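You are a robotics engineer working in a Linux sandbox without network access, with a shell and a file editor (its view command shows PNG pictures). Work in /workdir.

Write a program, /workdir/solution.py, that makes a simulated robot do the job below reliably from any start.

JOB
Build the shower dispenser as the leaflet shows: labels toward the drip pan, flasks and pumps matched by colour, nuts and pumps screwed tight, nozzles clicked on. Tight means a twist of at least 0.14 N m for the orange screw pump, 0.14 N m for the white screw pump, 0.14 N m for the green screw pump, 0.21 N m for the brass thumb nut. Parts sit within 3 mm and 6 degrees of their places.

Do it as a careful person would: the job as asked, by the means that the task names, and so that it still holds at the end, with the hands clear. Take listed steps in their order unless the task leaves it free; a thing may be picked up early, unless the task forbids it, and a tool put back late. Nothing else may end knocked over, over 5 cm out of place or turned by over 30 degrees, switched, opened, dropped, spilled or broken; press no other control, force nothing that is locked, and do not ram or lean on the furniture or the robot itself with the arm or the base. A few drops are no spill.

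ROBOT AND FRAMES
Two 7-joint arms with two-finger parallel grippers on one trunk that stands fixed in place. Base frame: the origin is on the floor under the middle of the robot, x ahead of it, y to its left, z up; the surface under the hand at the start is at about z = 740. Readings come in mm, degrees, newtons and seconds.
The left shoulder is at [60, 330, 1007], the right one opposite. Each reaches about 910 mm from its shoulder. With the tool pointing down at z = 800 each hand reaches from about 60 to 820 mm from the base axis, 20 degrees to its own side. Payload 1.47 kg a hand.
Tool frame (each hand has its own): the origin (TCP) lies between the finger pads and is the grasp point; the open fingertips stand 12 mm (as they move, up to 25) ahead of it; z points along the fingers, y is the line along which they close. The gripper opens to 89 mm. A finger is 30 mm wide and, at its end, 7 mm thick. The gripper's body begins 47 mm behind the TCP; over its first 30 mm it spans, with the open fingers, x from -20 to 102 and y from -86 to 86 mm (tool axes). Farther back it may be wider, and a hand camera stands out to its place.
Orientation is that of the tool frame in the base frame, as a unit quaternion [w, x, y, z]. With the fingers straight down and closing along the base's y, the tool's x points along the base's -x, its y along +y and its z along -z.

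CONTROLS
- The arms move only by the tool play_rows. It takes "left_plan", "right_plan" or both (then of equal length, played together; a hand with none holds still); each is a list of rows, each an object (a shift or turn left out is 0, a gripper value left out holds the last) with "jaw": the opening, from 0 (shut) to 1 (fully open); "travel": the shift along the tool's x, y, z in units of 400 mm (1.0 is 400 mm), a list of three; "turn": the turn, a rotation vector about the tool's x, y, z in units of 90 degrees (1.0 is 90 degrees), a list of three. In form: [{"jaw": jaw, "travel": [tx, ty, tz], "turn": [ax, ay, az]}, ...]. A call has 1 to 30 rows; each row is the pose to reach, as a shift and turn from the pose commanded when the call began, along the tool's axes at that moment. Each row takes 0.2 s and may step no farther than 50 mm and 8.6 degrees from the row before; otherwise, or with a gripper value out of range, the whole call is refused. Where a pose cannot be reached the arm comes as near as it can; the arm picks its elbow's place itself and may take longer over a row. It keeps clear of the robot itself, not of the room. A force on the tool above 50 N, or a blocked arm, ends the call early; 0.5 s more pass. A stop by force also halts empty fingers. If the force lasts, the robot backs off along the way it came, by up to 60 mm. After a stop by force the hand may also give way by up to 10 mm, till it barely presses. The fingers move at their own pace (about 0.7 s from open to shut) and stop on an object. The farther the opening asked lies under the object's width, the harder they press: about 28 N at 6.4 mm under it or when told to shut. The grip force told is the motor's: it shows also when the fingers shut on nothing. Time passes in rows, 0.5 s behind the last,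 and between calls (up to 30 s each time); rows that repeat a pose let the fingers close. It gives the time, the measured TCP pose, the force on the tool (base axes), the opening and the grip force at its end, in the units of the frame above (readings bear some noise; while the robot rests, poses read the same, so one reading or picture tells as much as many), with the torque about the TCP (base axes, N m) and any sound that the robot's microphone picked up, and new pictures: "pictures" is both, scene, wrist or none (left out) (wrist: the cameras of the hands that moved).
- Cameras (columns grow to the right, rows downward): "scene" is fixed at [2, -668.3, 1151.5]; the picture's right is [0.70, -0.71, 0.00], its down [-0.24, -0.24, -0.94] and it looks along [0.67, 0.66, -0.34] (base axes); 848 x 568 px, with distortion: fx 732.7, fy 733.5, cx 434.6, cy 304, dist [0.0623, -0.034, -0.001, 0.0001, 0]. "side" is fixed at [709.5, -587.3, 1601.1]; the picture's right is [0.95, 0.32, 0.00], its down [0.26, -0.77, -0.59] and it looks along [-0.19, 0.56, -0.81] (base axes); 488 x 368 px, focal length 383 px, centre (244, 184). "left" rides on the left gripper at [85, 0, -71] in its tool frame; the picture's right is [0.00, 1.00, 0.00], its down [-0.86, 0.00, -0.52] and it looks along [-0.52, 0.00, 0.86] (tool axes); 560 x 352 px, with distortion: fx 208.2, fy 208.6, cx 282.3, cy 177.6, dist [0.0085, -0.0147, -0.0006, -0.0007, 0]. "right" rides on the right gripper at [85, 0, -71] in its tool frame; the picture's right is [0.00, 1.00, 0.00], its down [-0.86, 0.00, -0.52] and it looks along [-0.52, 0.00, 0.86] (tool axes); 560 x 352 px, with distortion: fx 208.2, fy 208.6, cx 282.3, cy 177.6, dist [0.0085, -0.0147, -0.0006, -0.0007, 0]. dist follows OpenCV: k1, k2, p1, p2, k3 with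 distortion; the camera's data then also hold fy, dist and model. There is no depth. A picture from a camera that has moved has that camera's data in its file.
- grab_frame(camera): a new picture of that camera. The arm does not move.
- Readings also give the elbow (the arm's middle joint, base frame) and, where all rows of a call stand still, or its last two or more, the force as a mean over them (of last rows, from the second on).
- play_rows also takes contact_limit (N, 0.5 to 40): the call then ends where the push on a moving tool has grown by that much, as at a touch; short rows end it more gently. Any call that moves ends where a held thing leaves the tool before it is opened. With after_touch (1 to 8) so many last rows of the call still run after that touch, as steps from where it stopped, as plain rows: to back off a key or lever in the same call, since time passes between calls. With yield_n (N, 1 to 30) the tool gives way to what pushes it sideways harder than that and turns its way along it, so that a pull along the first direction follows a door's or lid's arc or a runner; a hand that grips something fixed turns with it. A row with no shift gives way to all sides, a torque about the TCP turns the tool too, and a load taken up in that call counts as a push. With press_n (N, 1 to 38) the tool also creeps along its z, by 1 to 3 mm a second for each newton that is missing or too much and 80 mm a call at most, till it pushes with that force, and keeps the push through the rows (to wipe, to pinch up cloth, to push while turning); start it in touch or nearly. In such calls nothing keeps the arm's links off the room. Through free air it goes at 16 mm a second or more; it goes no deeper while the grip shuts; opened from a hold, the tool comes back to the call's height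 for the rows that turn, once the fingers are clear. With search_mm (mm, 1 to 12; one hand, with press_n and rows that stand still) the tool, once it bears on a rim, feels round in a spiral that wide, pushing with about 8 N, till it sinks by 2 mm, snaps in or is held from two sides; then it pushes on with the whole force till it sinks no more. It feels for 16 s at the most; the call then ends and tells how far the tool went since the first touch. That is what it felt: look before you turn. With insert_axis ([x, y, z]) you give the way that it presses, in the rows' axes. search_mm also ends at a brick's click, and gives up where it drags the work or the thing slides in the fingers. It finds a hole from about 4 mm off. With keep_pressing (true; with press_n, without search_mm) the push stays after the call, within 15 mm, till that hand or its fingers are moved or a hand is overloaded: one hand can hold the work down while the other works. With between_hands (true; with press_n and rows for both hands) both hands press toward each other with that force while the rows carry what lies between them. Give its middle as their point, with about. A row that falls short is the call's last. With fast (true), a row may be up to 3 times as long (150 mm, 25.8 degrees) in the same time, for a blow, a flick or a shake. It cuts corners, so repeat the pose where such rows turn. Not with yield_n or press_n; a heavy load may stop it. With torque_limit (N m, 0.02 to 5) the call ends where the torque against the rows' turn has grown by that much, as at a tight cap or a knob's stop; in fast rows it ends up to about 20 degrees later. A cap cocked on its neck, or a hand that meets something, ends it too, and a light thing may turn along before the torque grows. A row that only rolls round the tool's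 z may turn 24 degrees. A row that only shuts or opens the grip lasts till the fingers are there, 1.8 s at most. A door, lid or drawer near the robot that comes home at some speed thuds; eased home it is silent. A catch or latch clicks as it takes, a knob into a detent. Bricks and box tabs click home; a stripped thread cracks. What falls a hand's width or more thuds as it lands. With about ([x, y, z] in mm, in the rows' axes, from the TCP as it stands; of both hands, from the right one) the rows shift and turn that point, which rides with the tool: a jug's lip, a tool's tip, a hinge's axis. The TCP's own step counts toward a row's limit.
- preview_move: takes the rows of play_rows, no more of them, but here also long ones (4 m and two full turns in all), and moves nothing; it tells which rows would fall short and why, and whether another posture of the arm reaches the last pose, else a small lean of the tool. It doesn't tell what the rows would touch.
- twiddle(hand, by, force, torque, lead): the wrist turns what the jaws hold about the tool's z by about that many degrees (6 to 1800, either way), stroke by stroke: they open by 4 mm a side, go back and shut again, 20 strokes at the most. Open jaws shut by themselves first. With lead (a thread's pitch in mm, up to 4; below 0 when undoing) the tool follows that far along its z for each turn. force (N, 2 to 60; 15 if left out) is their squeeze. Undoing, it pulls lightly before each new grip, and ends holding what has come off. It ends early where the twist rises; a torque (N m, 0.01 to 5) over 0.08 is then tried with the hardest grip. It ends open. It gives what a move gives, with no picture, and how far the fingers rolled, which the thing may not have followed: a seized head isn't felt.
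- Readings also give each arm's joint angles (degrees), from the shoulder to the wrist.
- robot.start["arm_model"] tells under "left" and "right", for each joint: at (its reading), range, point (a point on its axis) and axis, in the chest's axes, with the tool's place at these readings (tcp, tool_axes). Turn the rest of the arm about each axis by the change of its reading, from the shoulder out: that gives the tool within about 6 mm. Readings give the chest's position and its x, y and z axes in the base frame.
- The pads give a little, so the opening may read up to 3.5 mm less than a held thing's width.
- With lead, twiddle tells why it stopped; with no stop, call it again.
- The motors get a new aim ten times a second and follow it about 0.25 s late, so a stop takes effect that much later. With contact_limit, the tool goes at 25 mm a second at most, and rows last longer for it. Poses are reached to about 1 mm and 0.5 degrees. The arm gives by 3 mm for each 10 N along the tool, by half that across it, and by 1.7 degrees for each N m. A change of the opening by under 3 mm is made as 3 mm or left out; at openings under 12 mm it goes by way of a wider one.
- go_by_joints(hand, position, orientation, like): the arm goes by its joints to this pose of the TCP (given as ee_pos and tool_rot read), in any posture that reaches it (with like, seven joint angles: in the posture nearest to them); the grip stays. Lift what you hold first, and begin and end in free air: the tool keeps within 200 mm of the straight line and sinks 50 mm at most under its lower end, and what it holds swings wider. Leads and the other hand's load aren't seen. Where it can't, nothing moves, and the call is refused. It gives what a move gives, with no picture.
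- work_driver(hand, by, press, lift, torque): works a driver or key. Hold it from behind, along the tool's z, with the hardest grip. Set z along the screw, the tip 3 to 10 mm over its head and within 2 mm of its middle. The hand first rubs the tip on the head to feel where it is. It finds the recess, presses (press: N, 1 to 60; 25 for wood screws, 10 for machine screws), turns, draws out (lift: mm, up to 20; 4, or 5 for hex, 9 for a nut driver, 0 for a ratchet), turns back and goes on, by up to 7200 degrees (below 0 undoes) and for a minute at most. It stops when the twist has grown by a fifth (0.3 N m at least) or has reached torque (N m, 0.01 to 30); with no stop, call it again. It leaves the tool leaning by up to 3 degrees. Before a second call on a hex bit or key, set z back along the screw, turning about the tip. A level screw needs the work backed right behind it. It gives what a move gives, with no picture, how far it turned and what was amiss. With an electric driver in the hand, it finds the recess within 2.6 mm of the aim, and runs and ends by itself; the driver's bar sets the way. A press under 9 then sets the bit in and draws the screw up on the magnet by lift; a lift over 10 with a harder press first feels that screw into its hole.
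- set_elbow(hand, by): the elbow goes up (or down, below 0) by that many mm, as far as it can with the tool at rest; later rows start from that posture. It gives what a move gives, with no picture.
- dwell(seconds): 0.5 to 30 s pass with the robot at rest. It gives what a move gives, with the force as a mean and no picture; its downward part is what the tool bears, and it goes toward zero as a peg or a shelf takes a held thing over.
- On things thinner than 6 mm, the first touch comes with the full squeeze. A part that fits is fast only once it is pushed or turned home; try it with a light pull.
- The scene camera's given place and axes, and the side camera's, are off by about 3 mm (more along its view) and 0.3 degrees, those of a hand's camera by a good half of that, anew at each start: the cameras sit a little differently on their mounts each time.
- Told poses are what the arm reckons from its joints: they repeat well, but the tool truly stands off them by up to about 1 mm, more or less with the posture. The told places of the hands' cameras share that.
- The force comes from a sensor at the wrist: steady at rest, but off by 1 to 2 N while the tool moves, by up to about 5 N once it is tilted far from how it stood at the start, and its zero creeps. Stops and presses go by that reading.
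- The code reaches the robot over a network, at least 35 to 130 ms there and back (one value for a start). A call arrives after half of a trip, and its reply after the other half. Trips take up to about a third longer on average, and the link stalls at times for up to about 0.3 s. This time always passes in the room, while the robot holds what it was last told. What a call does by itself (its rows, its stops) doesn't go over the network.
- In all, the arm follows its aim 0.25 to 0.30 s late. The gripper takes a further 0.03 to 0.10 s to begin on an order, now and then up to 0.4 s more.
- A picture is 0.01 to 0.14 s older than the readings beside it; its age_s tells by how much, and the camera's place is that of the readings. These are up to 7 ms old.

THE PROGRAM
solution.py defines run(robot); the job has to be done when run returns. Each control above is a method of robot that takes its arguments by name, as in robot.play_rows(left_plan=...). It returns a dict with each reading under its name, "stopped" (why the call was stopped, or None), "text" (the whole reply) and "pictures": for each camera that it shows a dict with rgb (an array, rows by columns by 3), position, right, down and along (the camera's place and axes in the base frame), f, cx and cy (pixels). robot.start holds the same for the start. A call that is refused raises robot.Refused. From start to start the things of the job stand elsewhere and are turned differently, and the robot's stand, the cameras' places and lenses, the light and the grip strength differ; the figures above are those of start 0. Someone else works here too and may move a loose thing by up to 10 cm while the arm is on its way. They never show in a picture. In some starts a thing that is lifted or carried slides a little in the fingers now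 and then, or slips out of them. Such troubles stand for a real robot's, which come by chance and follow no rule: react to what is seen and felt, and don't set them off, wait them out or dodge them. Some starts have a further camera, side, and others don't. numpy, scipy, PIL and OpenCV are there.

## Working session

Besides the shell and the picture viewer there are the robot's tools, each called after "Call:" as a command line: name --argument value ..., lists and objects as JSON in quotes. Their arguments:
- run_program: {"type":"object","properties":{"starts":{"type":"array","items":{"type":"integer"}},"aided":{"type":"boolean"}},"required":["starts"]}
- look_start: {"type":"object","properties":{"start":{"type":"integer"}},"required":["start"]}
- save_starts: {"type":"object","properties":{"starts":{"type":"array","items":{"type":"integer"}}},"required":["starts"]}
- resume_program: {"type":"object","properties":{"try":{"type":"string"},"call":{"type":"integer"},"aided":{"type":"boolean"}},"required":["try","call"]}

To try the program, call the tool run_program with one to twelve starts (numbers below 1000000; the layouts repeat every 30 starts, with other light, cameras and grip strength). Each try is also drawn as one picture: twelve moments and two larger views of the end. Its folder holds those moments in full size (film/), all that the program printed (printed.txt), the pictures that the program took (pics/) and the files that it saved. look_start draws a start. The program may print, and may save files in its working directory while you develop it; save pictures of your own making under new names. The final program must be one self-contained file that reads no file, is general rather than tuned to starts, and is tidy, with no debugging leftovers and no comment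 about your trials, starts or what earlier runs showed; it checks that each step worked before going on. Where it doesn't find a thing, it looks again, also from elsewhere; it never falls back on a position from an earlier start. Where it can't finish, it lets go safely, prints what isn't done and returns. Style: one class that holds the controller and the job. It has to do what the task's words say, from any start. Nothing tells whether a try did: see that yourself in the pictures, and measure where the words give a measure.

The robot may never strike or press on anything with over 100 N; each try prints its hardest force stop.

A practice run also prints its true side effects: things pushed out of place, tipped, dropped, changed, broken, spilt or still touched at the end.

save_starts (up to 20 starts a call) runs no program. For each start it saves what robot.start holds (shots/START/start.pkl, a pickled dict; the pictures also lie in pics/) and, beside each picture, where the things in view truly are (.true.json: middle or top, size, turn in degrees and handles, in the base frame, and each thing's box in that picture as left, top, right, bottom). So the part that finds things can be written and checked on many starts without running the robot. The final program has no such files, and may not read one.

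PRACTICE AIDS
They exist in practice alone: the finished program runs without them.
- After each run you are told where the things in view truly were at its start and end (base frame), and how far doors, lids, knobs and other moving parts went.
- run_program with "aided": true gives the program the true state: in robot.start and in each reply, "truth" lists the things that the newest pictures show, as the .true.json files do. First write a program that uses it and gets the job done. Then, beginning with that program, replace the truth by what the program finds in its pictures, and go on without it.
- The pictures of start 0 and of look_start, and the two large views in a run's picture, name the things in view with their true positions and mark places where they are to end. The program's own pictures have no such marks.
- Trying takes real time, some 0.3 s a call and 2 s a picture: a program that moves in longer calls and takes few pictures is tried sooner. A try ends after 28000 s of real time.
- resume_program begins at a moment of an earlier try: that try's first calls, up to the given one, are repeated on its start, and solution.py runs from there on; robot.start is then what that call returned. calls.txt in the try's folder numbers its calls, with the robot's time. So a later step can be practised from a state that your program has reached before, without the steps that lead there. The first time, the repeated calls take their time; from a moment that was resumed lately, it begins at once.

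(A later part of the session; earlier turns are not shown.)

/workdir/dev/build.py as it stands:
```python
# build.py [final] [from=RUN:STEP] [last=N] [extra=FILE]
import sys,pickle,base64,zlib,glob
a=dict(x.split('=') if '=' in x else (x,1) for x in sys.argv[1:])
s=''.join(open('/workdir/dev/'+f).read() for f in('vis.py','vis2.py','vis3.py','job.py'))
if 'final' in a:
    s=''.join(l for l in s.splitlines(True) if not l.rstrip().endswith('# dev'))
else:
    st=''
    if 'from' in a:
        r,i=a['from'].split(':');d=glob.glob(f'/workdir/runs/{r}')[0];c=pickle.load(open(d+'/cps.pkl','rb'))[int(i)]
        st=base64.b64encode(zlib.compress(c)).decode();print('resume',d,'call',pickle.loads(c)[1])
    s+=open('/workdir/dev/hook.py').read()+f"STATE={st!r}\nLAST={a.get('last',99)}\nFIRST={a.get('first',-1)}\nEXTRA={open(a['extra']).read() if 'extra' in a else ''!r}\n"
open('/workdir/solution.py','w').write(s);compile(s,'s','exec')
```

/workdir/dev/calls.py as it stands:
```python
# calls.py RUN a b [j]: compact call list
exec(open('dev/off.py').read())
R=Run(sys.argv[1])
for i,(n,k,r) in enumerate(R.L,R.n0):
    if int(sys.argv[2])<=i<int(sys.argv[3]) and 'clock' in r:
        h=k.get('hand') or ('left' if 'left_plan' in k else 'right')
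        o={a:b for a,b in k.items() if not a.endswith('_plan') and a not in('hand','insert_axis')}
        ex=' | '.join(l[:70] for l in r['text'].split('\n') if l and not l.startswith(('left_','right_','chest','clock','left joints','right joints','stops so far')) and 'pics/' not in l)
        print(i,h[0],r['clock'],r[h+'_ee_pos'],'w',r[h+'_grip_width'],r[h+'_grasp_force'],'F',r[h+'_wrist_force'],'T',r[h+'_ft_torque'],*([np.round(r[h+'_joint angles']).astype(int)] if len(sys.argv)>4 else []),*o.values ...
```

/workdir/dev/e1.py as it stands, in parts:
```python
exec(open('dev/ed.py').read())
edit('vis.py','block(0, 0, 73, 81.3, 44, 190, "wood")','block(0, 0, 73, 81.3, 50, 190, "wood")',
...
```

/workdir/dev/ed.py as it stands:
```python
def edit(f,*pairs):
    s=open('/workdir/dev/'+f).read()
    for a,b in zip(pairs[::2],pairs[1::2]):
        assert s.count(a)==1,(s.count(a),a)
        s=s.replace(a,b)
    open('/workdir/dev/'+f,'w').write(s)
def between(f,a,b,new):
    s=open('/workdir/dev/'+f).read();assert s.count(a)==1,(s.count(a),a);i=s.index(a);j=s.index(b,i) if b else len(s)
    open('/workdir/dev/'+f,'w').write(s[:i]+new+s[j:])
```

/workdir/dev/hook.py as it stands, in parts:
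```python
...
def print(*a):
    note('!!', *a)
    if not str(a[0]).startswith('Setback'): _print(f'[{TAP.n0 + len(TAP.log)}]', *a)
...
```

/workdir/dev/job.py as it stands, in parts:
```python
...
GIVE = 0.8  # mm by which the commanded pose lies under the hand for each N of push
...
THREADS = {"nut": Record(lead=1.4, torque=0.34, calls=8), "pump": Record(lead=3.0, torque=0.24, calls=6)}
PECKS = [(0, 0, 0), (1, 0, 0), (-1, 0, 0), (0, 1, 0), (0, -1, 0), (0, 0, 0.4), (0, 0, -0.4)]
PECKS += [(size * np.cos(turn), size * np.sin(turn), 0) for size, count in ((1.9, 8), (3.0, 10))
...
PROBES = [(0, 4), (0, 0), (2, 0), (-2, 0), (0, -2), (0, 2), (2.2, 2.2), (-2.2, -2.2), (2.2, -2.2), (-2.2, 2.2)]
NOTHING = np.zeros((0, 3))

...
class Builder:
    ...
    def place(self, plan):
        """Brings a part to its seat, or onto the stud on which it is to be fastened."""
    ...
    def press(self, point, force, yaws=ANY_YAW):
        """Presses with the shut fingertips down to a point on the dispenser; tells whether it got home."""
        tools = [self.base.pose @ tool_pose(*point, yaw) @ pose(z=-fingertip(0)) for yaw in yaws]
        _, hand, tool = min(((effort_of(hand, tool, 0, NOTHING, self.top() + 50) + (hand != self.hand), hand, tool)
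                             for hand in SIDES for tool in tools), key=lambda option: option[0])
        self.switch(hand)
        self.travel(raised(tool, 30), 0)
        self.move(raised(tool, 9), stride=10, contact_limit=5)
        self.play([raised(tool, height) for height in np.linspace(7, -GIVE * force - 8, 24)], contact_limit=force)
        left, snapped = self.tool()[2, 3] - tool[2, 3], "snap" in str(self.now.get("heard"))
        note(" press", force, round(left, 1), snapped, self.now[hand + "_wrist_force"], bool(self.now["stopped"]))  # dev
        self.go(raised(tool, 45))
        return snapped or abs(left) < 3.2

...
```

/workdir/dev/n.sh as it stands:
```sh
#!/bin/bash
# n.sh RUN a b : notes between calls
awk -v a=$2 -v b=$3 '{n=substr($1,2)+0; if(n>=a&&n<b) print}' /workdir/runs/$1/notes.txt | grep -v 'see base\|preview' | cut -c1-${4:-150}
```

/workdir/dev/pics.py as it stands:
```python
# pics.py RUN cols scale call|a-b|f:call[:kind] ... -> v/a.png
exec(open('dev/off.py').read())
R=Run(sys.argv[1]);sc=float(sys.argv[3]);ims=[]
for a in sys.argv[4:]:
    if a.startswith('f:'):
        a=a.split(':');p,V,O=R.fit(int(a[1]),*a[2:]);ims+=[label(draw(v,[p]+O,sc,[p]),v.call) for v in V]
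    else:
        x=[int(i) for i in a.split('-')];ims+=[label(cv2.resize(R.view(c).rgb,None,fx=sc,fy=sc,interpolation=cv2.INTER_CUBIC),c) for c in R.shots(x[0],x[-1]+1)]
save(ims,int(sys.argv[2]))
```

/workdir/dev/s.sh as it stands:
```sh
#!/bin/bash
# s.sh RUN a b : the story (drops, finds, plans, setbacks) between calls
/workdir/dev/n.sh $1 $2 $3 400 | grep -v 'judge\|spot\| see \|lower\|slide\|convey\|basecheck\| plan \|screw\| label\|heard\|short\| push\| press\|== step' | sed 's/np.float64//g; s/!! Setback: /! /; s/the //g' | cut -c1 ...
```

```bash
cd /workdir && grep -h "heard\| press 3\| push\|see nozzle 3" runs/041_start87/notes.txt | tail -14; python3 dev/calls.py 041_start83 698 707 | cut -c1-260; echo; bash dev/n.sh 041_start84 425 496 140 | grep -v "slide" | head -40;  echo; bash dev/n.sh 041_start89 240 262 220; echo; sh dev/s.sh 041_start78 30 160; sh dev/s.sh 041_start83 505 700
```

```text
[519]  push 6.5
[525] heard snap [575.   83.2 933.5]
[525]  press 30 2.2 True [-0.3, -0.4, 1.8] True
[532]  see nozzle 3 (0.2 0.9 2.5|-0.6 0.6 -1.1) q0.77 s1.00
[556]  push 7.7
[562] heard snap [571.5  15.5 933.7]
[562]  press 30 2.6 True [-0.8, 0.0, 2.3] True
[569]  see nozzle 3 (0.2 1.0 2.2|-0.3 1.2 -0.9) q0.89 s1.00
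[590] heard snap [566.9 -51.9 918.8]
[592]  push 3.9
[599]  press 30 3.0 False [-0.5, -0.8, 2.3] True
[606]  see nozzle 3 (0.1 0.9 1.8|-0.1 1.2 0.5) q0.71 s1.00
698 r 1874.9 [578.3, -116.0, 962.5] w 0.0 21.0 F [0.6, -1.4, -0.2] T [0.21, 0.1, 0.0] 
699 r 1876.4 [578.4, -115.9, 940.9] w 0.0 20.3 F [0.6, -1.1, 0.0] T [0.17, 0.09, -0.01] 5 
700 r 1880.4 [581.2, -114.7, 936.8] w 0.0 20.6 F [0.4, -1.8, 2.0] T [0.19, 0.08, 0.0] 30 stopped in row 17 (right hand): the force on the tool changed by as mu
701 r 1881.4 [578.1, -115.9, 976.4] w 0.0 20.6 F [0.6, -1.1, -0.7] T [0.16, 0.1, -0.01] 
702 r 1882.4 [578.4, -115.6, 962.1] w 0.0 20.9 F [0.6, -1.3, -0.3] T [0.19, 0.09, -0.01] 
703 r 1883.9 [578.3, -115.6, 940.4] w 0.0 20.6 F [0.4, -1.2, 0.0] T [0.16, 0.05, -0.01] 5 
704 r 1887.5 [580.2, -114.9, 933.7] w 0.0 21.0 F [-1.2, -1.9, 3.1] T [0.17, 0.16, 0.01] 38 heard: snap | stopped in row 16 (right hand): the force on the tool passed its limit
705 r 1888.6 [578.0, -115.1, 975.5] w 0.0 20.8 F [0.5, -0.8, -0.5] T [0.11, 0.07, 0.0] 
706 r 1890.2 [578.0, -115.1, 975.5] w 88.9 0.1 F [0.6, -1.0, -0.5] T [0.15, 0.1, 0.0] 

[426]  see pump 1 (-0.1 0.4 0.0|0.0 0.0 -0.0) q0.85 s0.95
[428]  see pump 1 (0.1 0.1 0.0|0.0 0.0 -0.0) q0.84 s0.95
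[430]  grip 31.7 (-0.1 -0.2 0.4|0.1 0.2 0.1)
[431]  screw 676.0 1 [-1.3 -0.2  0.6]  None
[433]  screw 1.0 2 [-0.6  0.5  0.9]  None
[442]  see pump 3 (0.2 0.3 0.7|-0.2 0.1 0.0) q0.84 s0.95
[442] == step 11 pump white t=1227.5 cpu=85
[443] plan ('right', 0, 300) 5.8
[445]  see pump 1 (-0.0 0.3 0.0|0.0 0.0 0.0) q0.92 s0.89
[447]  see pump 1 (0.2 0.2 0.0|0.0 0.0 0.0) q0.94 s0.91
[449]  grip 31.7 (-0.0 -0.4 -0.4|0.0 0.0 0.3)
[451]  convey [101 101 119 123 153 158]
[457]  lower [-0.2  0.3 12.9 -0.2 -0.1 -0.2] [1.0, -1.2, 0.6]
[461]  lower [ 0.1 -0.2 12.4  0.2 -0.3  0.3] [0.7, -0.6, -0.4]
[465]  lower [-0.1  0.2 11.7 -0.1  0.3 -0.2] [0.4, -0.6, -0.3]
[469]  lower [ 0.1  0.5 12.7 -0.1 -0.2 -0. ] [0.7, -0.6, 0.1]
[473]  lower [-0.9  0.3 12.7  0.2 -0.1  0.1] [0.7, -0.7, 0.0]
[477]  lower [-0.3 -0.5 12.3 -0.3  0.   0.1] [0.7, -0.7, -0.5]
[481]  lower [-0.6  0.4 12.7  0.3  0.4  0.1] [0.3, -0.6, -0.3]
[485]  lower [-0.6  1.  12.7 -0.  -0.2 -0.4] [0.9, -0.2, 0.3]
[489]  lower [ 0.  -0.2 12.7 -0.  -0.2 -0.4] [0.4, -0.9, -0.2]
[493]  lower [ 0.3 -1.  12.8 -0.   0.4  0.1] [0.9, -0.7, 0.1]
[494] !! Setback: the white pump does not go on.
[495]  convey [158 158 158 158 158 158]

[240]  see yoke 1 (0.1 0.8 0.0|0.0 0.0 0.0) q0.91 s0.99
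[242]  grip 38.0 (0.1 -0.6 -0.1|-0.2 -0.1 0.0)
[244]  convey [ 30  30  30  30  61 105 152 158 158]
[247]  slide [ 0.2  0.2 -0.1] 0.78 0.78
[252]  slide [ 0.1 -0.   0.2] 0.74 0.73
[252]  lower [-0.3 -0.  -1.6 -0.  -0.1 -0. ] [0.7, -0.3, 1.8]
[255] short (621.0 -15.7 924.9|-120.8 133.3 -0.0) (622.4 -11.9 924.1|-121.1 132.8 0.5) [22.3, 42.1, 15.0, 64.8, -10.7, 74.6, -58.8] 
[256] !! Setback: the left hand did not get where it should.
[260]  press 10 1.1 False [-0.1, 0.7, 0.7] True

[40] ! pan is not where it was.
[76] found pan (493.0 363.5 740.0|0.0 0.0 -4.6) 0 [493.03 363.5  741.8 ] 0.73
[76] holds 93
[77] lay (450.0 450.0 740.0|0.0 0.0 -0.0) 0 tilts 0 0
[85]  grip 41.9 (-0.1 0.1 0.2|-0.0 -0.2 -0.1)
[130] found pan (450.2 451.2 740.0|0.0 0.0 180.0) 0 [450.18 451.23 741.8 ] 0.69
[130] ! pan had to be moved first.
[143]  grip 41.9 (0.5 -0.0 0.3|-0.2 -0.1 -0.1)
[507]  grip 22.9 (-0.1 -0.4 0.1|-0.2 -0.2 0.1)
[510] SLIP from (508.2 -383.0 740.0|0.0 0.0 -10.1) at (522.4 -318.1 773.4|-0.1 0.1 -10.1) to (570.9 -109.4 920.4|-0.0 -0.1 -9.5) s
[510] ! nozzle slipped out of fingers.
[543] found nozzle (545.3 -375.5 740.0|0.0 0.0 -48.5) 0 [ 545.28 -375.45  749.  ] 0.89
[556]  grip 22.9 (0.5 0.1 -0.1|0.0 0.0 -0.0)
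[592]  grip 22.9 (-0.4 -0.1 -0.2|-0.1 0.1 0.1)
[620] holds 116
[621] lay (465.0 200.0 740.0|0.0 -0.0 -90.0) 0 tilts 10 10
[628]  grip 51.7 (-0.2 0.3 -0.2|0.0 0.1 0.0)
[673] found nozzle (466.0 199.4 740.0|0.0 0.0 -87.3) 0 [466.02 199.45 749.  ] 0.86
[673] ! nozzle had to be moved first.
[681]  grip 22.9 (0.2 -0.5 0.4|0.1 0.1 0.0)
```

```bash
cd /workdir && python3 - <<'E'
import glob,re
for f in sorted(glob.glob('runs/041_start*/notes.txt'))+['runs/038_start74/notes.txt']:
    out=[];k=None
    for l in open(f):
        m=re.match(r'\[\d+\] == step (\d+) (\w+) (\w+)',l)
        if m:
            k=m[2]
            if k=='pump': out.append('| '+m[3][0])
        if k=='pump':
            m=re.match(r'\[\d+\]\s+lower \[(.*?)\]',l)
            if m: out.append(m[1].split()[2])
            m=re.match(r'\[\d+\]\s+push (\S+)',l)
            if m: out.append('p'+m[1])
            if 'Setback' in l: out.append('!')
    print(f[5:-10],' '.join(out))
E
python3 dev/calls.py 041_start84 450 466 | cut -c1-200; python3 dev/pics.py 041_start84 2 1.4 449-461
```

```text
041_start78 | o 12.5 6.1 | w 13.1 6.3 | g 13. 6.5
041_start79 | o 12.6 6.2 | w 12.9 6.4 | g 12.6 6.2
041_start80 | o 13. 6.5 | w 13. 6.9 | g 12.8 6.6
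041_start81 | o 12. 5.6 | w 12.8 6.3 | g 13. 6.2
041_start82 | o 11.9 5.7 | w 13.1 12.5 6.7 | g 12.9 12.6 6.4
041_start83 | o 12.7 6.5 | w 12.9 6.6 | g 12.6 6.2
041_start84 | o 11.6 5.1 | w 12.9 12.4 11.7 12.7 12.7 12.3 12.7 12.7 12.7 12.8 ! 13.9 7.6 | g 12.8 6.3
041_start85 | o 12.5 6. | w 12.8 6.3 | g 12.6 6.3
041_start86 | o 12.9 6.3 | w 13.6 7.1 | g 13.3 6.7
041_start87 | o 13.4 6.8 | w 13.6 7.3 | g 13.2 6.7
041_start88 | o 11.7 5.5 | w 12.8 6. | g 11.6 5.1
041_start89 | o 13.4 7.1 | w 13.4 7. | g 13.4 7.
038_start74 | o 12.5 6.2 | w 13. 13. 11.9 13.3 13. 12.6 12.8 13. 12.8 13. ! 13.4 7. | g 12.9 12.3 6.3
450 r 1243.8 [669.9, -360.4, 874.7] w 31.7 27.7 F [0.5, -0.7, -0.5] T [0.1, 0.07, -0.01] 10 
451 r 1248.4 [592.8, -51.6, 997.3] w 31.7 27.7 F [0.0, -0.6, -0.4] T [0.09, 0.0, -0.01] 
452 r 1249.5 [592.7, -51.6, 997.0] w 31.7 27.7 F [0.4, -0.8, -0.4] T [0.11, 0.07, -0.01] wrist 
453 r 1250.5 [593.1, -52.5, 996.7] w 31.7 27.8 F [0.4, -0.7, -0.3] T [0.11, 0.05, -0.02] 
454 r 1255.3 [590.9, -49.3, 908.4] w 31.7 28.2 F [0.6, -0.7, -0.4] T [0.09, 0.07, 0.0] 10 
455 r 1257.9 [591.7, -49.1, 906.3] w 31.7 28.3 F [0.7, -0.8, 0.4] T [0.03, 0.07, -0.01] 8 stopped in row 10 (right hand): the force on the tool changed by as mu
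456 r 1259.0 [590.5, -48.8, 906.6] w 31.7 28.5 F [1.0, -1.2, 0.6] T [0.07, 0.06, 0.0] wrist 
457 r 1260.0 [590.6, -48.7, 908.7] w 31.7 27.5 F [0.6, -0.8, -0.6] T [0.09, 0.07, -0.01] 
458 r 1261.0 [592.7, -52.5, 908.6] w 31.7 27.9 F [0.6, -0.6, -0.5] T [0.09, 0.09, 0.0] 10 
459 r 1263.6 [593.2, -52.4, 905.9] w 31.7 27.7 F [0.7, -0.6, -0.2] T [0.09, 0.09, 0.0] 8 stopped in row 10 (right hand): the force on the tool changed by as mu
460 r 1264.7 [593.5, -52.4, 906.1] w 31.7 27.8 F [0.7, -0.6, -0.4] T [0.08, 0.11, -0.01] wrist 
461 r 1265.7 [593.2, -52.2, 909.1] w 31.7 27.8 F [0.1, -0.3, -1.5] T [0.05, 0.01, -0.01] 
462 r 1266.7 [594.9, -51.1, 909.4] w 31.7 27.5 F [0.6, -0.7, -0.7] T [0.1, 0.09, -0.01] 10 
463 r 1269.4 [594.8, -50.6, 905.4] w 31.7 27.9 F [0.6, -0.7, 0.2] T [0.05, 0.16, -0.01] 8 stopped in row 10 (right hand): the force on the tool changed by as mu
464 r 1270.4 [594.8, -50.6, 905.4] w 31.7 27.5 F [0.4, -0.6, -0.3] T [0.04, 0.11, -0.01] wrist 
465 r 1271.4 [594.7, -50.5, 908.7] w 31.7 28.1 F [0.4, -0.4, -0.6] T [0.06, 0.06, -0.01] 
```

View /workdir/v/a.png

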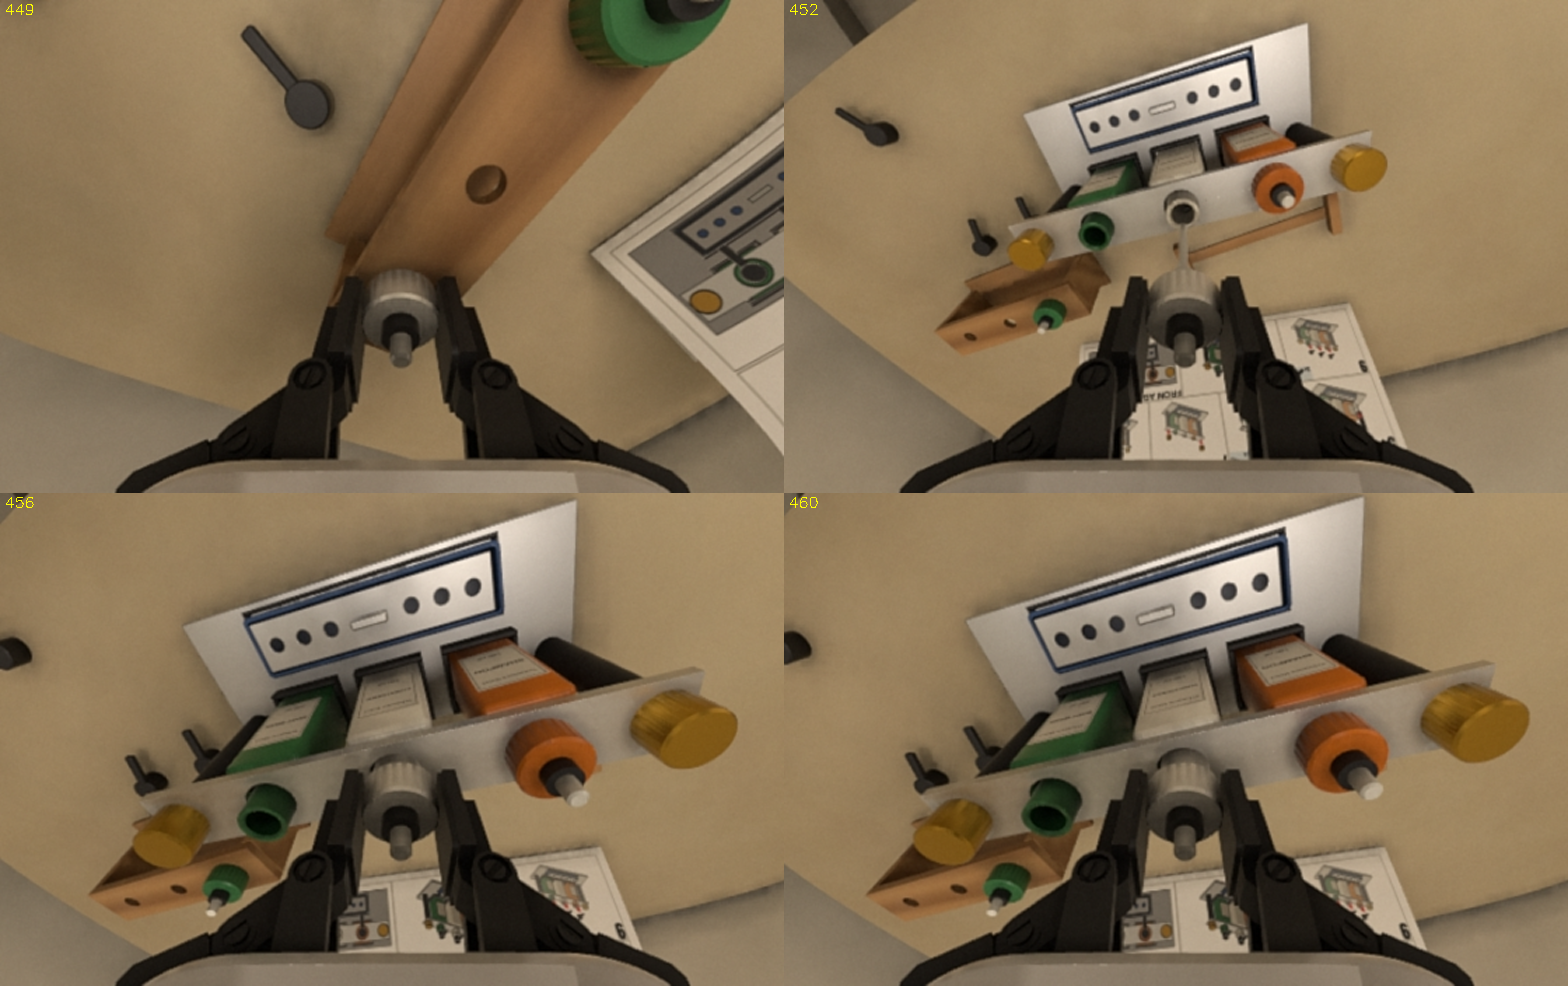

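```bash
cd /workdir && python3 - <<'E'
exec(open('dev/ed.py').read())
between('job.py','PECKS = [(0, 0, 0)','NOTHING =','''# Offsets (x, y, yaw) at which a part is tried, in rings round its place.
RINGS = {size: [(size * np.cos(turn), size * np.sin(turn), 0) for turn in np.arange(count) * 2 * np.pi / count]
         for size, count in ((1, 4), (1.5, 6), (1.9, 8), (3, 10))}
PECKS = [(0, 0, 0), *RINGS[1], (0, 0, 0.4), (0, 0, -0.4), *RINGS[1.9], *RINGS[3]]
PROBES = [(0, 4, 0), (0, 0, 0), *RINGS[1.5], *RINGS[3]]
''')
edit('job.py','np.linspace(7, -GIVE * force - 8, 24)','np.linspace(7, -GIVE * force - 8, 30)')
E
grep -n "^def pose" -A5 dev/vis.py; python3 dev/build.py extra=dev/drops.py
```

```text
21:def pose(x=0.0, y=0.0, z=0.0, yaw=0.0):
22-    return twist([x, y, z, 0, 0, yaw])
23-
24-
25-def twist(step):
26-    """The pose made of a shift and a rotation vector."""
```

Call:
run_program --starts '[93,94,95,96,97,98]'

```text
start 93: the program ran to its end; ended at 4213 s after 1681 calls; force stops 0; side effects: none; picture: runs/042_start93/film.png
truly, at the start (base frame, mm): dispenser base middle [586.0, -31.0, 809.0], turned -79.0 degrees; square shampoo flask middle [664.0, 378.0, 803.0], turned -64.0 degrees; square conditioner flask middle [695.0, 242.0, 803.0], turned -97.0 degrees; square body wash flask middle [767.0, 256.0, 803.0], turned -113.0 degrees; yoke plate middle [715.0, 0.0, 759.0], turned -90.0 degrees; post sleeve middle [663.0, 176.0, 793.0], turned -86.0 degrees; post sleeve middle [569.0, 188.0, 793.0], turned -67.0 degrees; blue drip pan middle [491.0, 257.0, 750.0], turned -101.0 degrees; drip grid middle [463.0, -96.0, 755.0], turned -92.0 degrees; orange screw pump middle [670.0, -300.0, 803.0], turned -90.0 degrees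; black nozzle middle [582.0, -216.0, 749.0], turned -100.0 degrees; white screw pump middle [670.0, -360.0, 803.0], turned -90.0 degrees; black nozzle middle [535.0, -290.0, 749.0], turned -81.0 degrees; green screw pump middle [670.0, -240.0, 803.0], turned -90.0 degrees; black nozzle middle [459.0, -382.0, 749.0], turned -52.0 degrees; brass thumb nut middle [417.0, -222.0, 750.0], turned -82.0 degrees
truly, at the end (base frame, mm): dispenser base middle [586.0, -31.0, 809.0], turned -80.0 degrees; square shampoo flask middle [603.0, 41.0, 815.0], turned -80.0 degrees; square conditioner flask middle [615.0, -25.0, 815.0], turned -80.0 degrees; square body wash flask middle [627.0, -92.0, 815.0], turned -80.0 degrees; yoke plate middle [615.0, -26.0, 861.0], turned -80.0 degrees; post sleeve middle [636.0, -146.0, 805.0], turned 101.0 degrees; post sleeve middle [593.0, 95.0, 805.0], turned 3.0 degrees; blue drip pan middle [554.0, -37.0, 762.0], turned -79.0 degrees; drip grid middle [555.0, -38.0, 771.0], turned -80.0 degrees; orange screw pump middle [603.0, 41.0, 848.0], turned 171.0 degrees; black nozzle middle [601.0, -28.0, 900.0], turned -79.0 degrees; white screw pump middle [615.0, -25.0, 848.0], turned -51.0 degrees; black nozzle middle [588.0, 39.0, 900.0], turned -80.0 degrees; green screw pump middle [627.0, -92.0, 848.0], turned -79.0 degrees; black nozzle middle [613.0, -95.0, 900.0], turned -80.0 degrees; brass thumb nut middle [592.0, 94.0, 874.0], turned -66.0 degrees
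[1680] The dispenser is built.

start 94: the program ran to its end; ended at 2443 s after 904 calls; force stops 1, the hardest at 50 N; side effects: none; picture: runs/042_start94/film.png
truly, at the start (base frame, mm): dispenser base middle [554.0, 32.0, 809.0], turned -83.0 degrees; square shampoo flask middle [744.0, 407.0, 803.0], turned -100.0 degrees; square conditioner flask middle [728.0, 214.0, 803.0], turned -85.0 degrees; square body wash flask middle [634.0, 315.0, 803.0], turned -112.0 degrees; yoke plate middle [715.0, 0.0, 759.0], turned -90.0 degrees; post sleeve middle [579.0, 248.0, 793.0], turned -59.0 degrees; post sleeve middle [675.0, 193.0, 793.0], turned -94.0 degrees; blue drip pan middle [481.0, 290.0, 750.0], turned -82.0 degrees; drip grid middle [413.0, 83.0, 755.0], turned -87.0 degrees; orange screw pump middle [670.0, -300.0, 803.0], turned -90.0 degrees; black nozzle middle [426.0, -200.0, 749.0], turned -93.0 degrees; white screw pump middle [670.0, -360.0, 803.0], turned -90.0 degrees; black nozzle middle [518.0, -297.0, 749.0], turned -68.0 degrees; green screw pump middle [670.0, -240.0, 803.0], turned -90.0 degrees; black nozzle middle [566.0, -396.0, 749.0], turned -85.0 degrees; brass thumb nut middle [409.0, -256.0, 750.0], turned -83.0 degrees
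truly, at the end (base frame, mm): dispenser base middle [554.0, 32.0, 809.0], turned -83.0 degrees; square shampoo flask middle [575.0, 104.0, 815.0], turned -83.0 degrees; square conditioner flask middle [583.0, 36.0, 815.0], turned -83.0 degrees; square body wash flask middle [591.0, -32.0, 815.0], turned -83.0 degrees; yoke plate middle [583.0, 35.0, 861.0], turned -83.0 degrees; post sleeve middle [569.0, 157.0, 805.0], turned -6.0 degrees; post sleeve middle [598.0, -86.0, 805.0], turned -73.0 degrees; blue drip pan middle [522.0, 28.0, 762.0], turned -83.0 degrees; drip grid middle [522.0, 28.0, 771.0], turned 97.0 degrees; orange screw pump middle [575.0, 104.0, 848.0], turned -39.0 degrees; black nozzle middle [561.0, 102.0, 900.0], turned -83.0 degrees; white screw pump middle [583.0, 36.0, 848.0], turned -170.0 degrees; black nozzle middle [569.0, 34.0, 900.0], turned -84.0 degrees; green screw pump middle [591.0, -32.0, 848.0], turned -77.0 degrees; black nozzle middle [577.0, -33.0, 900.0], turned -83.0 degrees; brass thumb nut middle [569.0, 157.0, 874.0], turned -41.0 degrees
[903] The dispenser is built.

start 95: the program ran to its end; ended at 3350 s after 1313 calls; force stops 0; side effects: none; picture: runs/042_start95/film.png
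truly, at the start (base frame, mm): dispenser base middle [590.0, -16.0, 809.0], turned -85.0 degrees; square shampoo flask middle [760.0, 366.0, 803.0], turned -121.0 degrees; square conditioner flask middle [708.0, 194.0, 803.0], turned -119.0 degrees; square body wash flask middle [615.0, 271.0, 803.0], turned -98.0 degrees; yoke plate middle [715.0, 0.0, 759.0], turned -90.0 degrees; post sleeve middle [590.0, 184.0, 793.0], turned -51.0 degrees; post sleeve middle [499.0, 172.0, 793.0], turned -99.0 degrees; blue drip pan middle [440.0, 323.0, 750.0], turned -89.0 degrees; drip grid middle [467.0, 44.0, 755.0], turned -101.0 degrees; orange screw pump middle [670.0, -300.0, 803.0], turned -90.0 degrees; black nozzle middle [523.0, -211.0, 749.0], turned -71.0 degrees; white screw pump middle [670.0, -360.0, 803.0], turned -90.0 degrees; black nozzle middle [531.0, -279.0, 749.0], turned -69.0 degrees; green screw pump middle [670.0, -240.0, 803.0], turned -90.0 degrees; black nozzle middle [460.0, -406.0, 749.0], turned -88.0 degrees; brass thumb nut middle [436.0, -150.0, 750.0], turned -64.0 degrees
truly, at the end (base frame, mm): dispenser base middle [590.0, -16.0, 809.0], turned -85.0 degrees; square shampoo flask middle [613.0, 55.0, 815.0], turned -85.0 degrees; square conditioner flask middle [619.0, -14.0, 815.0], turned -85.0 degrees; square body wash flask middle [625.0, -81.0, 815.0], turned -85.0 degrees; yoke plate middle [619.0, -14.0, 861.0], turned -85.0 degrees; post sleeve middle [630.0, -135.0, 805.0], turned -35.0 degrees; post sleeve middle [609.0, 108.0, 805.0], turned -155.0 degrees; blue drip pan middle [557.0, -20.0, 762.0], turned -85.0 degrees; drip grid middle [558.0, -20.0, 771.0], turned -85.0 degrees; orange screw pump middle [613.0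, 55.0, 848.0], turned -41.0 degrees; black nozzle middle [611.0, -82.0, 900.0], turned -84.0 degrees; white screw pump middle [619.0, -14.0, 848.0], turned -151.0 degrees; black nozzle middle [605.0, -15.0, 900.0], turned -85.0 degrees; green screw pump middle [625.0, -81.0, 848.0], turned 38.0 degrees; black nozzle middle [599.0, 54.0, 900.0], turned -85.0 degrees; brass thumb nut middle [608.0, 108.0, 874.0], turned -40.0 degrees
[1312] The dispenser is built.

start 96: the program ran to its end; ended at 3037 s after 1189 calls; force stops 0; side effects: none; picture: runs/042_start96/film.png
truly, at the start (base frame, mm): dispenser base middle [578.0, 24.0, 809.0], turned -103.0 degrees; square shampoo flask middle [736.0, 413.0, 803.0], turned -70.0 degrees; square conditioner flask middle [626.0, 223.0, 803.0], turned -74.0 degrees; square body wash flask middle [642.0, 321.0, 803.0], turned -71.0 degrees; yoke plate middle [715.0, 0.0, 759.0], turned -90.0 degrees; post sleeve middle [542.0, 227.0, 793.0], turned -110.0 degrees; post sleeve middle [575.0, 346.0, 793.0], turned -97.0 degrees; blue drip pan middle [459.0, 328.0, 750.0], turned -76.0 degrees; drip grid middle [449.0, 25.0, 755.0], turned -88.0 degrees; orange screw pump middle [670.0, -300.0, 803.0], turned -90.0 degrees; black nozzle middle [534.0, -231.0, 749.0], turned -107.0 degrees; white screw pump middle [670.0, -360.0, 803.0], turned -90.0 degrees; black nozzle middle [455.0, -276.0, 749.0], turned -89.0 degrees; green screw pump middle [670.0, -240.0, 803.0], turned -90.0 degrees; black nozzle middle [560.0, -386.0, 749.0], turned -77.0 degrees; brass thumb nut middle [451.0, -192.0, 750.0], turned -111.0 degrees
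truly, at the end (base frame, mm): dispenser base middle [578.0, 24.0, 809.0], turned -103.0 degrees; square shampoo flask middle [622.0, 84.0, 815.0], turned -103.0 degrees; square conditioner flask middle [607.0, 18.0, 815.0], turned -103.0 degrees; square body wash flask middle [591.0, -48.0, 815.0], turned -103.0 degrees; yoke plate middle [607.0, 18.0, 861.0], turned -104.0 degrees; post sleeve middle [578.0, -100.0, 805.0], turned -79.0 degrees; post sleeve middle [635.0, 136.0, 805.0], turned -65.0 degrees; blue drip pan middle [546.0, 32.0, 762.0], turned -103.0 degrees; drip grid middle [546.0, 31.0, 771.0], turned -103.0 degrees; orange screw pump middle [622.0, 84.0, 848.0], turned -28.0 degrees; black nozzle middle [608.0, 87.0, 900.0], turned -103.0 degrees; white screw pump middle [607.0, 18.0, 848.0], turned -24.0 degrees; black nozzle middle [593.0, 22.0, 900.0], turned -105.0 degrees; green screw pump middle [591.0, -48.0, 848.0], turned -17.0 degrees; black nozzle middle [577.0, -45.0, 900.0], turned -104.0 degrees; brass thumb nut middle [634.0, 136.0, 874.0], turned -90.0 degrees
[1188] The dispenser is built.

start 97: the program ran to its end; ended at 1470 s after 647 calls; force stops 0; side effects: none; picture: runs/042_start97/film.png
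truly, at the start (base frame, mm): dispenser base middle [594.0, -33.0, 809.0], turned -90.0 degrees; square shampoo flask middle [636.0, 372.0, 803.0], turned -106.0 degrees; square conditioner flask middle [716.0, 225.0, 803.0], turned -58.0 degrees; square body wash flask middle [637.0, 202.0, 803.0], turned -96.0 degrees; yoke plate middle [715.0, 0.0, 759.0], turned -90.0 degrees; post sleeve middle [617.0, 149.0, 793.0], turned -86.0 degrees; post sleeve middle [439.0, 309.0, 793.0], turned -87.0 degrees; blue drip pan middle [512.0, 246.0, 750.0], turned -91.0 degrees; drip grid middle [442.0, -3.0, 755.0], turned -93.0 degrees; orange screw pump middle [670.0, -300.0, 803.0], turned -90.0 degrees; black nozzle middle [571.0, -237.0, 749.0], turned -77.0 degrees; white screw pump middle [670.0, -360.0, 803.0], turned -90.0 degrees; black nozzle middle [490.0, -302.0, 749.0], turned -101.0 degrees; green screw pump middle [670.0, -240.0, 803.0], turned -90.0 degrees; black nozzle middle [466.0, -404.0, 749.0], turned -83.0 degrees; brass thumb nut middle [481.0, -162.0, 750.0], turned -89.0 degrees
truly, at the end (base frame, mm): dispenser base middle [594.0, -33.0, 809.0], turned -90.0 degrees; square shampoo flask middle [624.0, 34.0, 816.0], turned -90.0 degrees; square conditioner flask middle [623.0, -34.0, 816.0], turned -90.0 degrees; square body wash flask middle [623.0, -102.0, 816.0], turned -90.0 degrees; yoke plate middle [450.0, 50.0, 743.0], turned -90.0 degrees; post sleeve middle [617.0, 149.0, 793.0], turned -86.0 degrees; post sleeve middle [480.0, 298.0, 793.0], turned 0.0 degrees; blue drip pan middle [561.0, -34.0, 762.0], turned -90.0 degrees; drip grid middle [560.0, -33.0, 771.0], turned -90.0 degrees; orange screw pump middle [670.0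, -300.0, 803.0], turned -90.0 degrees; black nozzle middle [571.0, -237.0, 749.0], turned -77.0 degrees; white screw pump middle [670.0, -360.0, 803.0], turned -90.0 degrees; black nozzle middle [490.0, -302.0, 749.0], turned -101.0 degrees; green screw pump middle [670.0, -240.0, 803.0], turned -90.0 degrees; black nozzle middle [466.0, -404.0, 749.0], turned -83.0 degrees; brass thumb nut middle [481.0, -162.0, 750.0], turned -89.0 degrees
[646] Not done: fitting a black sleeve, fitting a black sleeve, fitting a steel yoke, fitting a brass nut, fitting a brass nut, fitting a orange pump, fitting a white pump, fitting a green pump, fitting a black nozzle, fitting a black nozzle, fitting a black nozzle

start 98: the program ran to its end; ended at 1791 s after 662 calls; force stops 0; side effects: none; picture: runs/042_start98/film.png
truly, at the start (base frame, mm): dispenser base middle [579.0, -1.0, 809.0], turned -84.0 degrees; square shampoo flask middle [666.0, 378.0, 803.0], turned -102.0 degrees; square conditioner flask middle [643.0, 222.0, 803.0], turned -116.0 degrees; square body wash flask middle [721.0, 187.0, 803.0], turned -118.0 degrees; yoke plate middle [715.0, 0.0, 759.0], turned -90.0 degrees; post sleeve middle [579.0, 254.0, 793.0], turned -108.0 degrees; post sleeve middle [636.0, 309.0, 793.0], turned -60.0 degrees; blue drip pan middle [420.0, 308.0, 750.0], turned -86.0 degrees; drip grid middle [449.0, 83.0, 755.0], turned -95.0 degrees; orange screw pump middle [670.0, -300.0, 803.0], turned -90.0 degrees; black nozzle middle [508.0, -245.0, 749.0], turned -136.0 degrees; white screw pump middle [670.0, -360.0, 803.0], turned -90.0 degrees; black nozzle middle [513.0, -301.0, 749.0], turned -90.0 degrees; green screw pump middle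 [670.0, -240.0, 803.0], turned -90.0 degrees; black nozzle middle [512.0, -410.0, 749.0], turned -102.0 degrees; brass thumb nut middle [418.0, -154.0, 750.0], turned -119.0 degrees
truly, at the end (base frame, mm): dispenser base middle [579.0, -1.0, 809.0], turned -84.0 degrees; square shampoo flask middle [666.0, 378.0, 803.0], turned -102.0 degrees; square conditioner flask middle [643.0, 222.0, 803.0], turned -116.0 degrees; square body wash flask middle [721.0, 187.0, 803.0], turned -118.0 degrees; yoke plate middle [715.0, 0.0, 759.0], turned -90.0 degrees; post sleeve middle [579.0, 254.0, 793.0], turned -108.0 degrees; post sleeve middle [636.0, 309.0, 793.0], turned -60.0 degrees; blue drip pan middle [546.0, -4.0, 762.0], turned -84.0 degrees; drip grid middle [422.0, 429.0, 752.0], turned -97.0 degrees; orange screw pump middle [670.0, -300.0, 803.0], turned -90.0 degrees; black nozzle middle [508.0, -245.0, 749.0], turned -136.0 degrees; white screw pump middle [670.0, -360.0, 803.0], turned -90.0 degrees; black nozzle middle [513.0, -301.0, 749.0], turned -90.0 degrees; green screw pump middle [670.0, -240.0, 803.0], turned -90.0 degrees; black nozzle middle [512.0, -410.0, 749.0], turned -102.0 degrees; brass thumb nut middle [418.0, -154.0, 750.0], turned -119.0 degrees
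[659] Not done: fitting a steel grid, fitting a orange flask, fitting a white flask, fitting a green flask, fitting a black sleeve, fitting a black sleeve, fitting a steel yoke, fitting a brass nut, fitting a brass nut, fitting a orange pump, fitting a white pump, fitting a green pump, fitting a black nozzle, fitting a black nozzle, fitting a black nozzle
```

```bash
cd /workdir; sh dev/s.sh 042_start97 0 2000 150 | tail -50; echo ------; sh dev/s.sh 042_start98 0 2000 150 | tail -60
```

```text
[41]  grip 42.0 (0.2 0.8 -0.2|0.0 0.1 -0.1)
[45] DROP pan (541.0 77.7 841.9|-0.1 0.1 -0.4)
[45] ! test drop of pan.
[78] found pan (523.1 114.0 748.1|-31.9 2.9 165.5) 22 [522.41 114.15 749.81] 0.63
[78] holds 211
[79] lay (540.0 450.0 740.3|-0.1 -0.3 150.0) 0 tilts 22 0
[87]  grip 42.0 (-0.5 0.1 -0.3|-0.0 -0.1 -0.1)
[129] found pan (540.6 451.1 740.0|0.0 0.0 150.2) 0 [540.6  451.07 741.8 ] 0.69
[143]  grip 42.0 (-0.2 -0.1 -0.6|0.1 0.1 -0.1)
[169]  grip 6.0 (-0.1 -0.0 0.2|0.1 -0.2 -0.0)
[172] DROP grid (493.1 -15.9 770.7|-0.0 0.2 -1.8)
[172] ! test drop of grid.
[205] found grid (431.4 -85.4 740.0|0.0 0.0 -4.9) 0 [431.45 -85.36 753.7 ] 0.76
[219]  grip 6.0 (-0.1 0.1 -0.2|-0.2 0.0 -0.0)
[238] aside (450.0 50.0 740.0|0.0 0.0 0.0)
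[244]  grip 38.1 (0.2 -0.1 -0.2|-0.2 -0.2 0.2)
[267]  grip 44.0 (0.2 0.4 -0.5|0.1 0.1 0.0)
[286] aside (570.0 350.0 740.0|0.0 0.0 15.0)
[293]  grip 44.0 (0.1 0.1 0.1|-0.1 0.1 -0.1)
[297] DROP white flask (642.9 287.9 883.1|0.3 0.0 23.9)
[297] ! test drop of flask.
[334] found white flask (702.5 231.0 762.8|-23.3 115.1 -115.5) 90 [722.48 182.24 762.86] 0.8
[334] holds 12
[335] lay (660.6 426.3 762.0|-52.3 -90.7 90.8) 90 tilts 10 10
[343]  grip 44.0 (0.2 -0.5 -0.8|0.2 -0.0 0.0)
[386] found white flask (660.8 427.6 763.1|80.9 -46.9 -46.1) 90 [615.3  401.09 763.01] 0.86
[386] ! white flask does not stand yet.
[386] holds 145
[387] lay (495.0 450.1 740.0|0.1 -0.0 -30.0) 0 tilts 30 60
[395]  grip 44.0 (-0.2 -0.2 0.1|0.2 0.1 -0.1)
[438] found white flask (493.8 449.5 740.0|-0.0 -0.0 -120.1) 0 [493.82 449.53 792.65] 0.54
[451]  grip 44.4 (0.4 -0.1 -0.5|-0.1 0.1 0.1)
[478]  grip 44.0 (0.7 0.5 0.4|-0.1 -0.0 0.1)
[504]  grip 21.6 (0.2 0.2 -0.2|-0.3 0.0 -0.0)
[508] DROP sleeve (512.3 220.4 788.7|-0.2 0.1 17.6)
[508] ! test drop of sleeve.
[547] found sleeve (362.6 268.6 751.6|9.0 89.6 7.1) 90 [415.59 267.49 751.6 ] 0.89
[547] holds 567
[548] lay (480.0 300.0 846.0|-115.4 138.1 0.1) 180 tilts 40 50
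[557]  grip 21.2 (-0.4 0.2 0.0|-0.2 -0.1 -0.1)
[608] found sleeve (480.2 297.6 740.0|0.0 0.0 113.7) 0 [480.19 297.6  793.  ] 0.89
[614] ! left hand did not get where it should.
[646] !! Not done: fitting a black sleeve, fitting a black sleeve, fitting a steel yoke, fitting a brass nut, fitting a brass nut, fitting a orange pu
------
[65]  grip 42.0 (0.3 0.3 0.0|0.0 -0.0 -0.1)
[89]  grip 6.0 (0.4 0.2 -0.2|-0.2 0.1 -0.3)
[93] DROP grid (546.4 -3.0 809.0|0.0 0.2 5.6)
[93] ! test drop of grid.
[127] found grid (458.7 36.9 740.0|0.0 0.0 10.2) 0 [458.7  36.9 753.7] 0.38
[175] found grid (456.4 32.7 740.0|-0.0 -0.0 -170.0) 0 [456.45  32.68 753.7 ] 0.34
[175] ! grid is not to be found.
[209] found grid (460.9 33.7 760.6|148.5 12.9 -90.7) 117 [448.95  31.51 754.32] 0.44
[209] holds 105
[213] lay (502.8 404.1 749.2|9.7 36.3 -28.9) 37 tilts 20 60
[219]  grip 0.0 (0.4 -0.3 -0.1|-0.1 -0.3 -0.1)
[221] ! grid did not come between fingers.
[254] found grid (463.8 35.4 758.9|10.9 -122.2 6.0) 123 [452.45  33.39 751.48] 0.46
[254] holds 73
[255] lay (487.6 404.4 755.8|12.8 -38.2 22.1) 40 tilts 33 50
[263]  grip 14.7 (0.3 -0.2 -0.2|0.2 0.2 0.0)
[307] found grid (469.0 398.7 762.1|24.4 -128.3 11.5) 130 [459.31 394.81 753.22] 0.45
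[307] ! grid does not stand yet.
[307] holds 51
[308] lay (473.8 450.0 760.7|4.5 -39.8 -12.4) 40 tilts 44 50
[317]  grip 14.7 (0.3 0.3 0.2|-0.0 -0.0 0.1)
[361] found grid (441.5 452.5 761.1|-157.4 10.5 78.3) 127 [430.64 454.07 752.83] 0.41
[361] ! grid does not stand yet.
[361] holds 51
[363] lay (502.6 429.4 757.1|50.9 9.7 -134.3) 40 tilts 41 51
[372]  grip 14.7 (-0.0 0.1 -0.2|0.2 0.0 -0.1)
[419] found grid (479.3 415.8 762.0|142.6 46.4 -68.0) 129 [470.69 409.5  753.39] 0.49
[419] ! grid does not stand yet.
[419] holds 66
[420] lay (473.8 400.0 752.4|-60.6 -1.6 166.5) 40 tilts 43 52
[429]  grip 14.7 (-0.5 0.2 0.1|-0.0 -0.0 -0.1)
[480] found grid (443.4 402.1 761.4|-4.2 -127.0 -2.0) 127 [432.5  402.84 753.17] 0.35
[480] ! grid does not stand yet.
[480] holds 67
[484] lay (499.4 317.4 754.2|-22.3 -35.0 -52.6) 40 tilts 46 54
[493]  grip 15.3 (-0.0 0.1 0.1|-0.2 0.1 0.2)
[542] found grid (486.4 339.8 761.8|-60.4 -116.4 -29.4) 128 [480.18 348.63 753.33] 0.52
[542] ! grid does not stand yet.
[542] holds 40
[543] lay (473.8 400.0 754.2|1.8 -40.0 -4.9) 40 tilts 47 54
[551]  grip 15.3 (0.1 0.3 -0.4|-0.0 -0.0 -0.1)
[599] found grid (444.7 398.7 760.3|-7.3 -125.4 -2.2) 126 [433.56 399.73 752.32] 0.47
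[599] ! grid does not stand yet.
[599] holds 73
[600] lay (458.8 425.0 753.0|1.3 -40.0 -3.5) 40 tilts 37 50
[609]  grip 14.7 (0.2 -1.0 0.0|-0.1 -0.0 0.1)
[659] found grid (430.9 428.9 759.6|-5.6 -114.6 -4.7) 115 [418.53 430.3  753.86] 0.48
[659] ! grid does not stand yet.
[659] !! Not done: fitting a steel grid, fitting a orange flask, fitting a white flask, fitting a green flask, fitting a black sleeve, fitting a black
```

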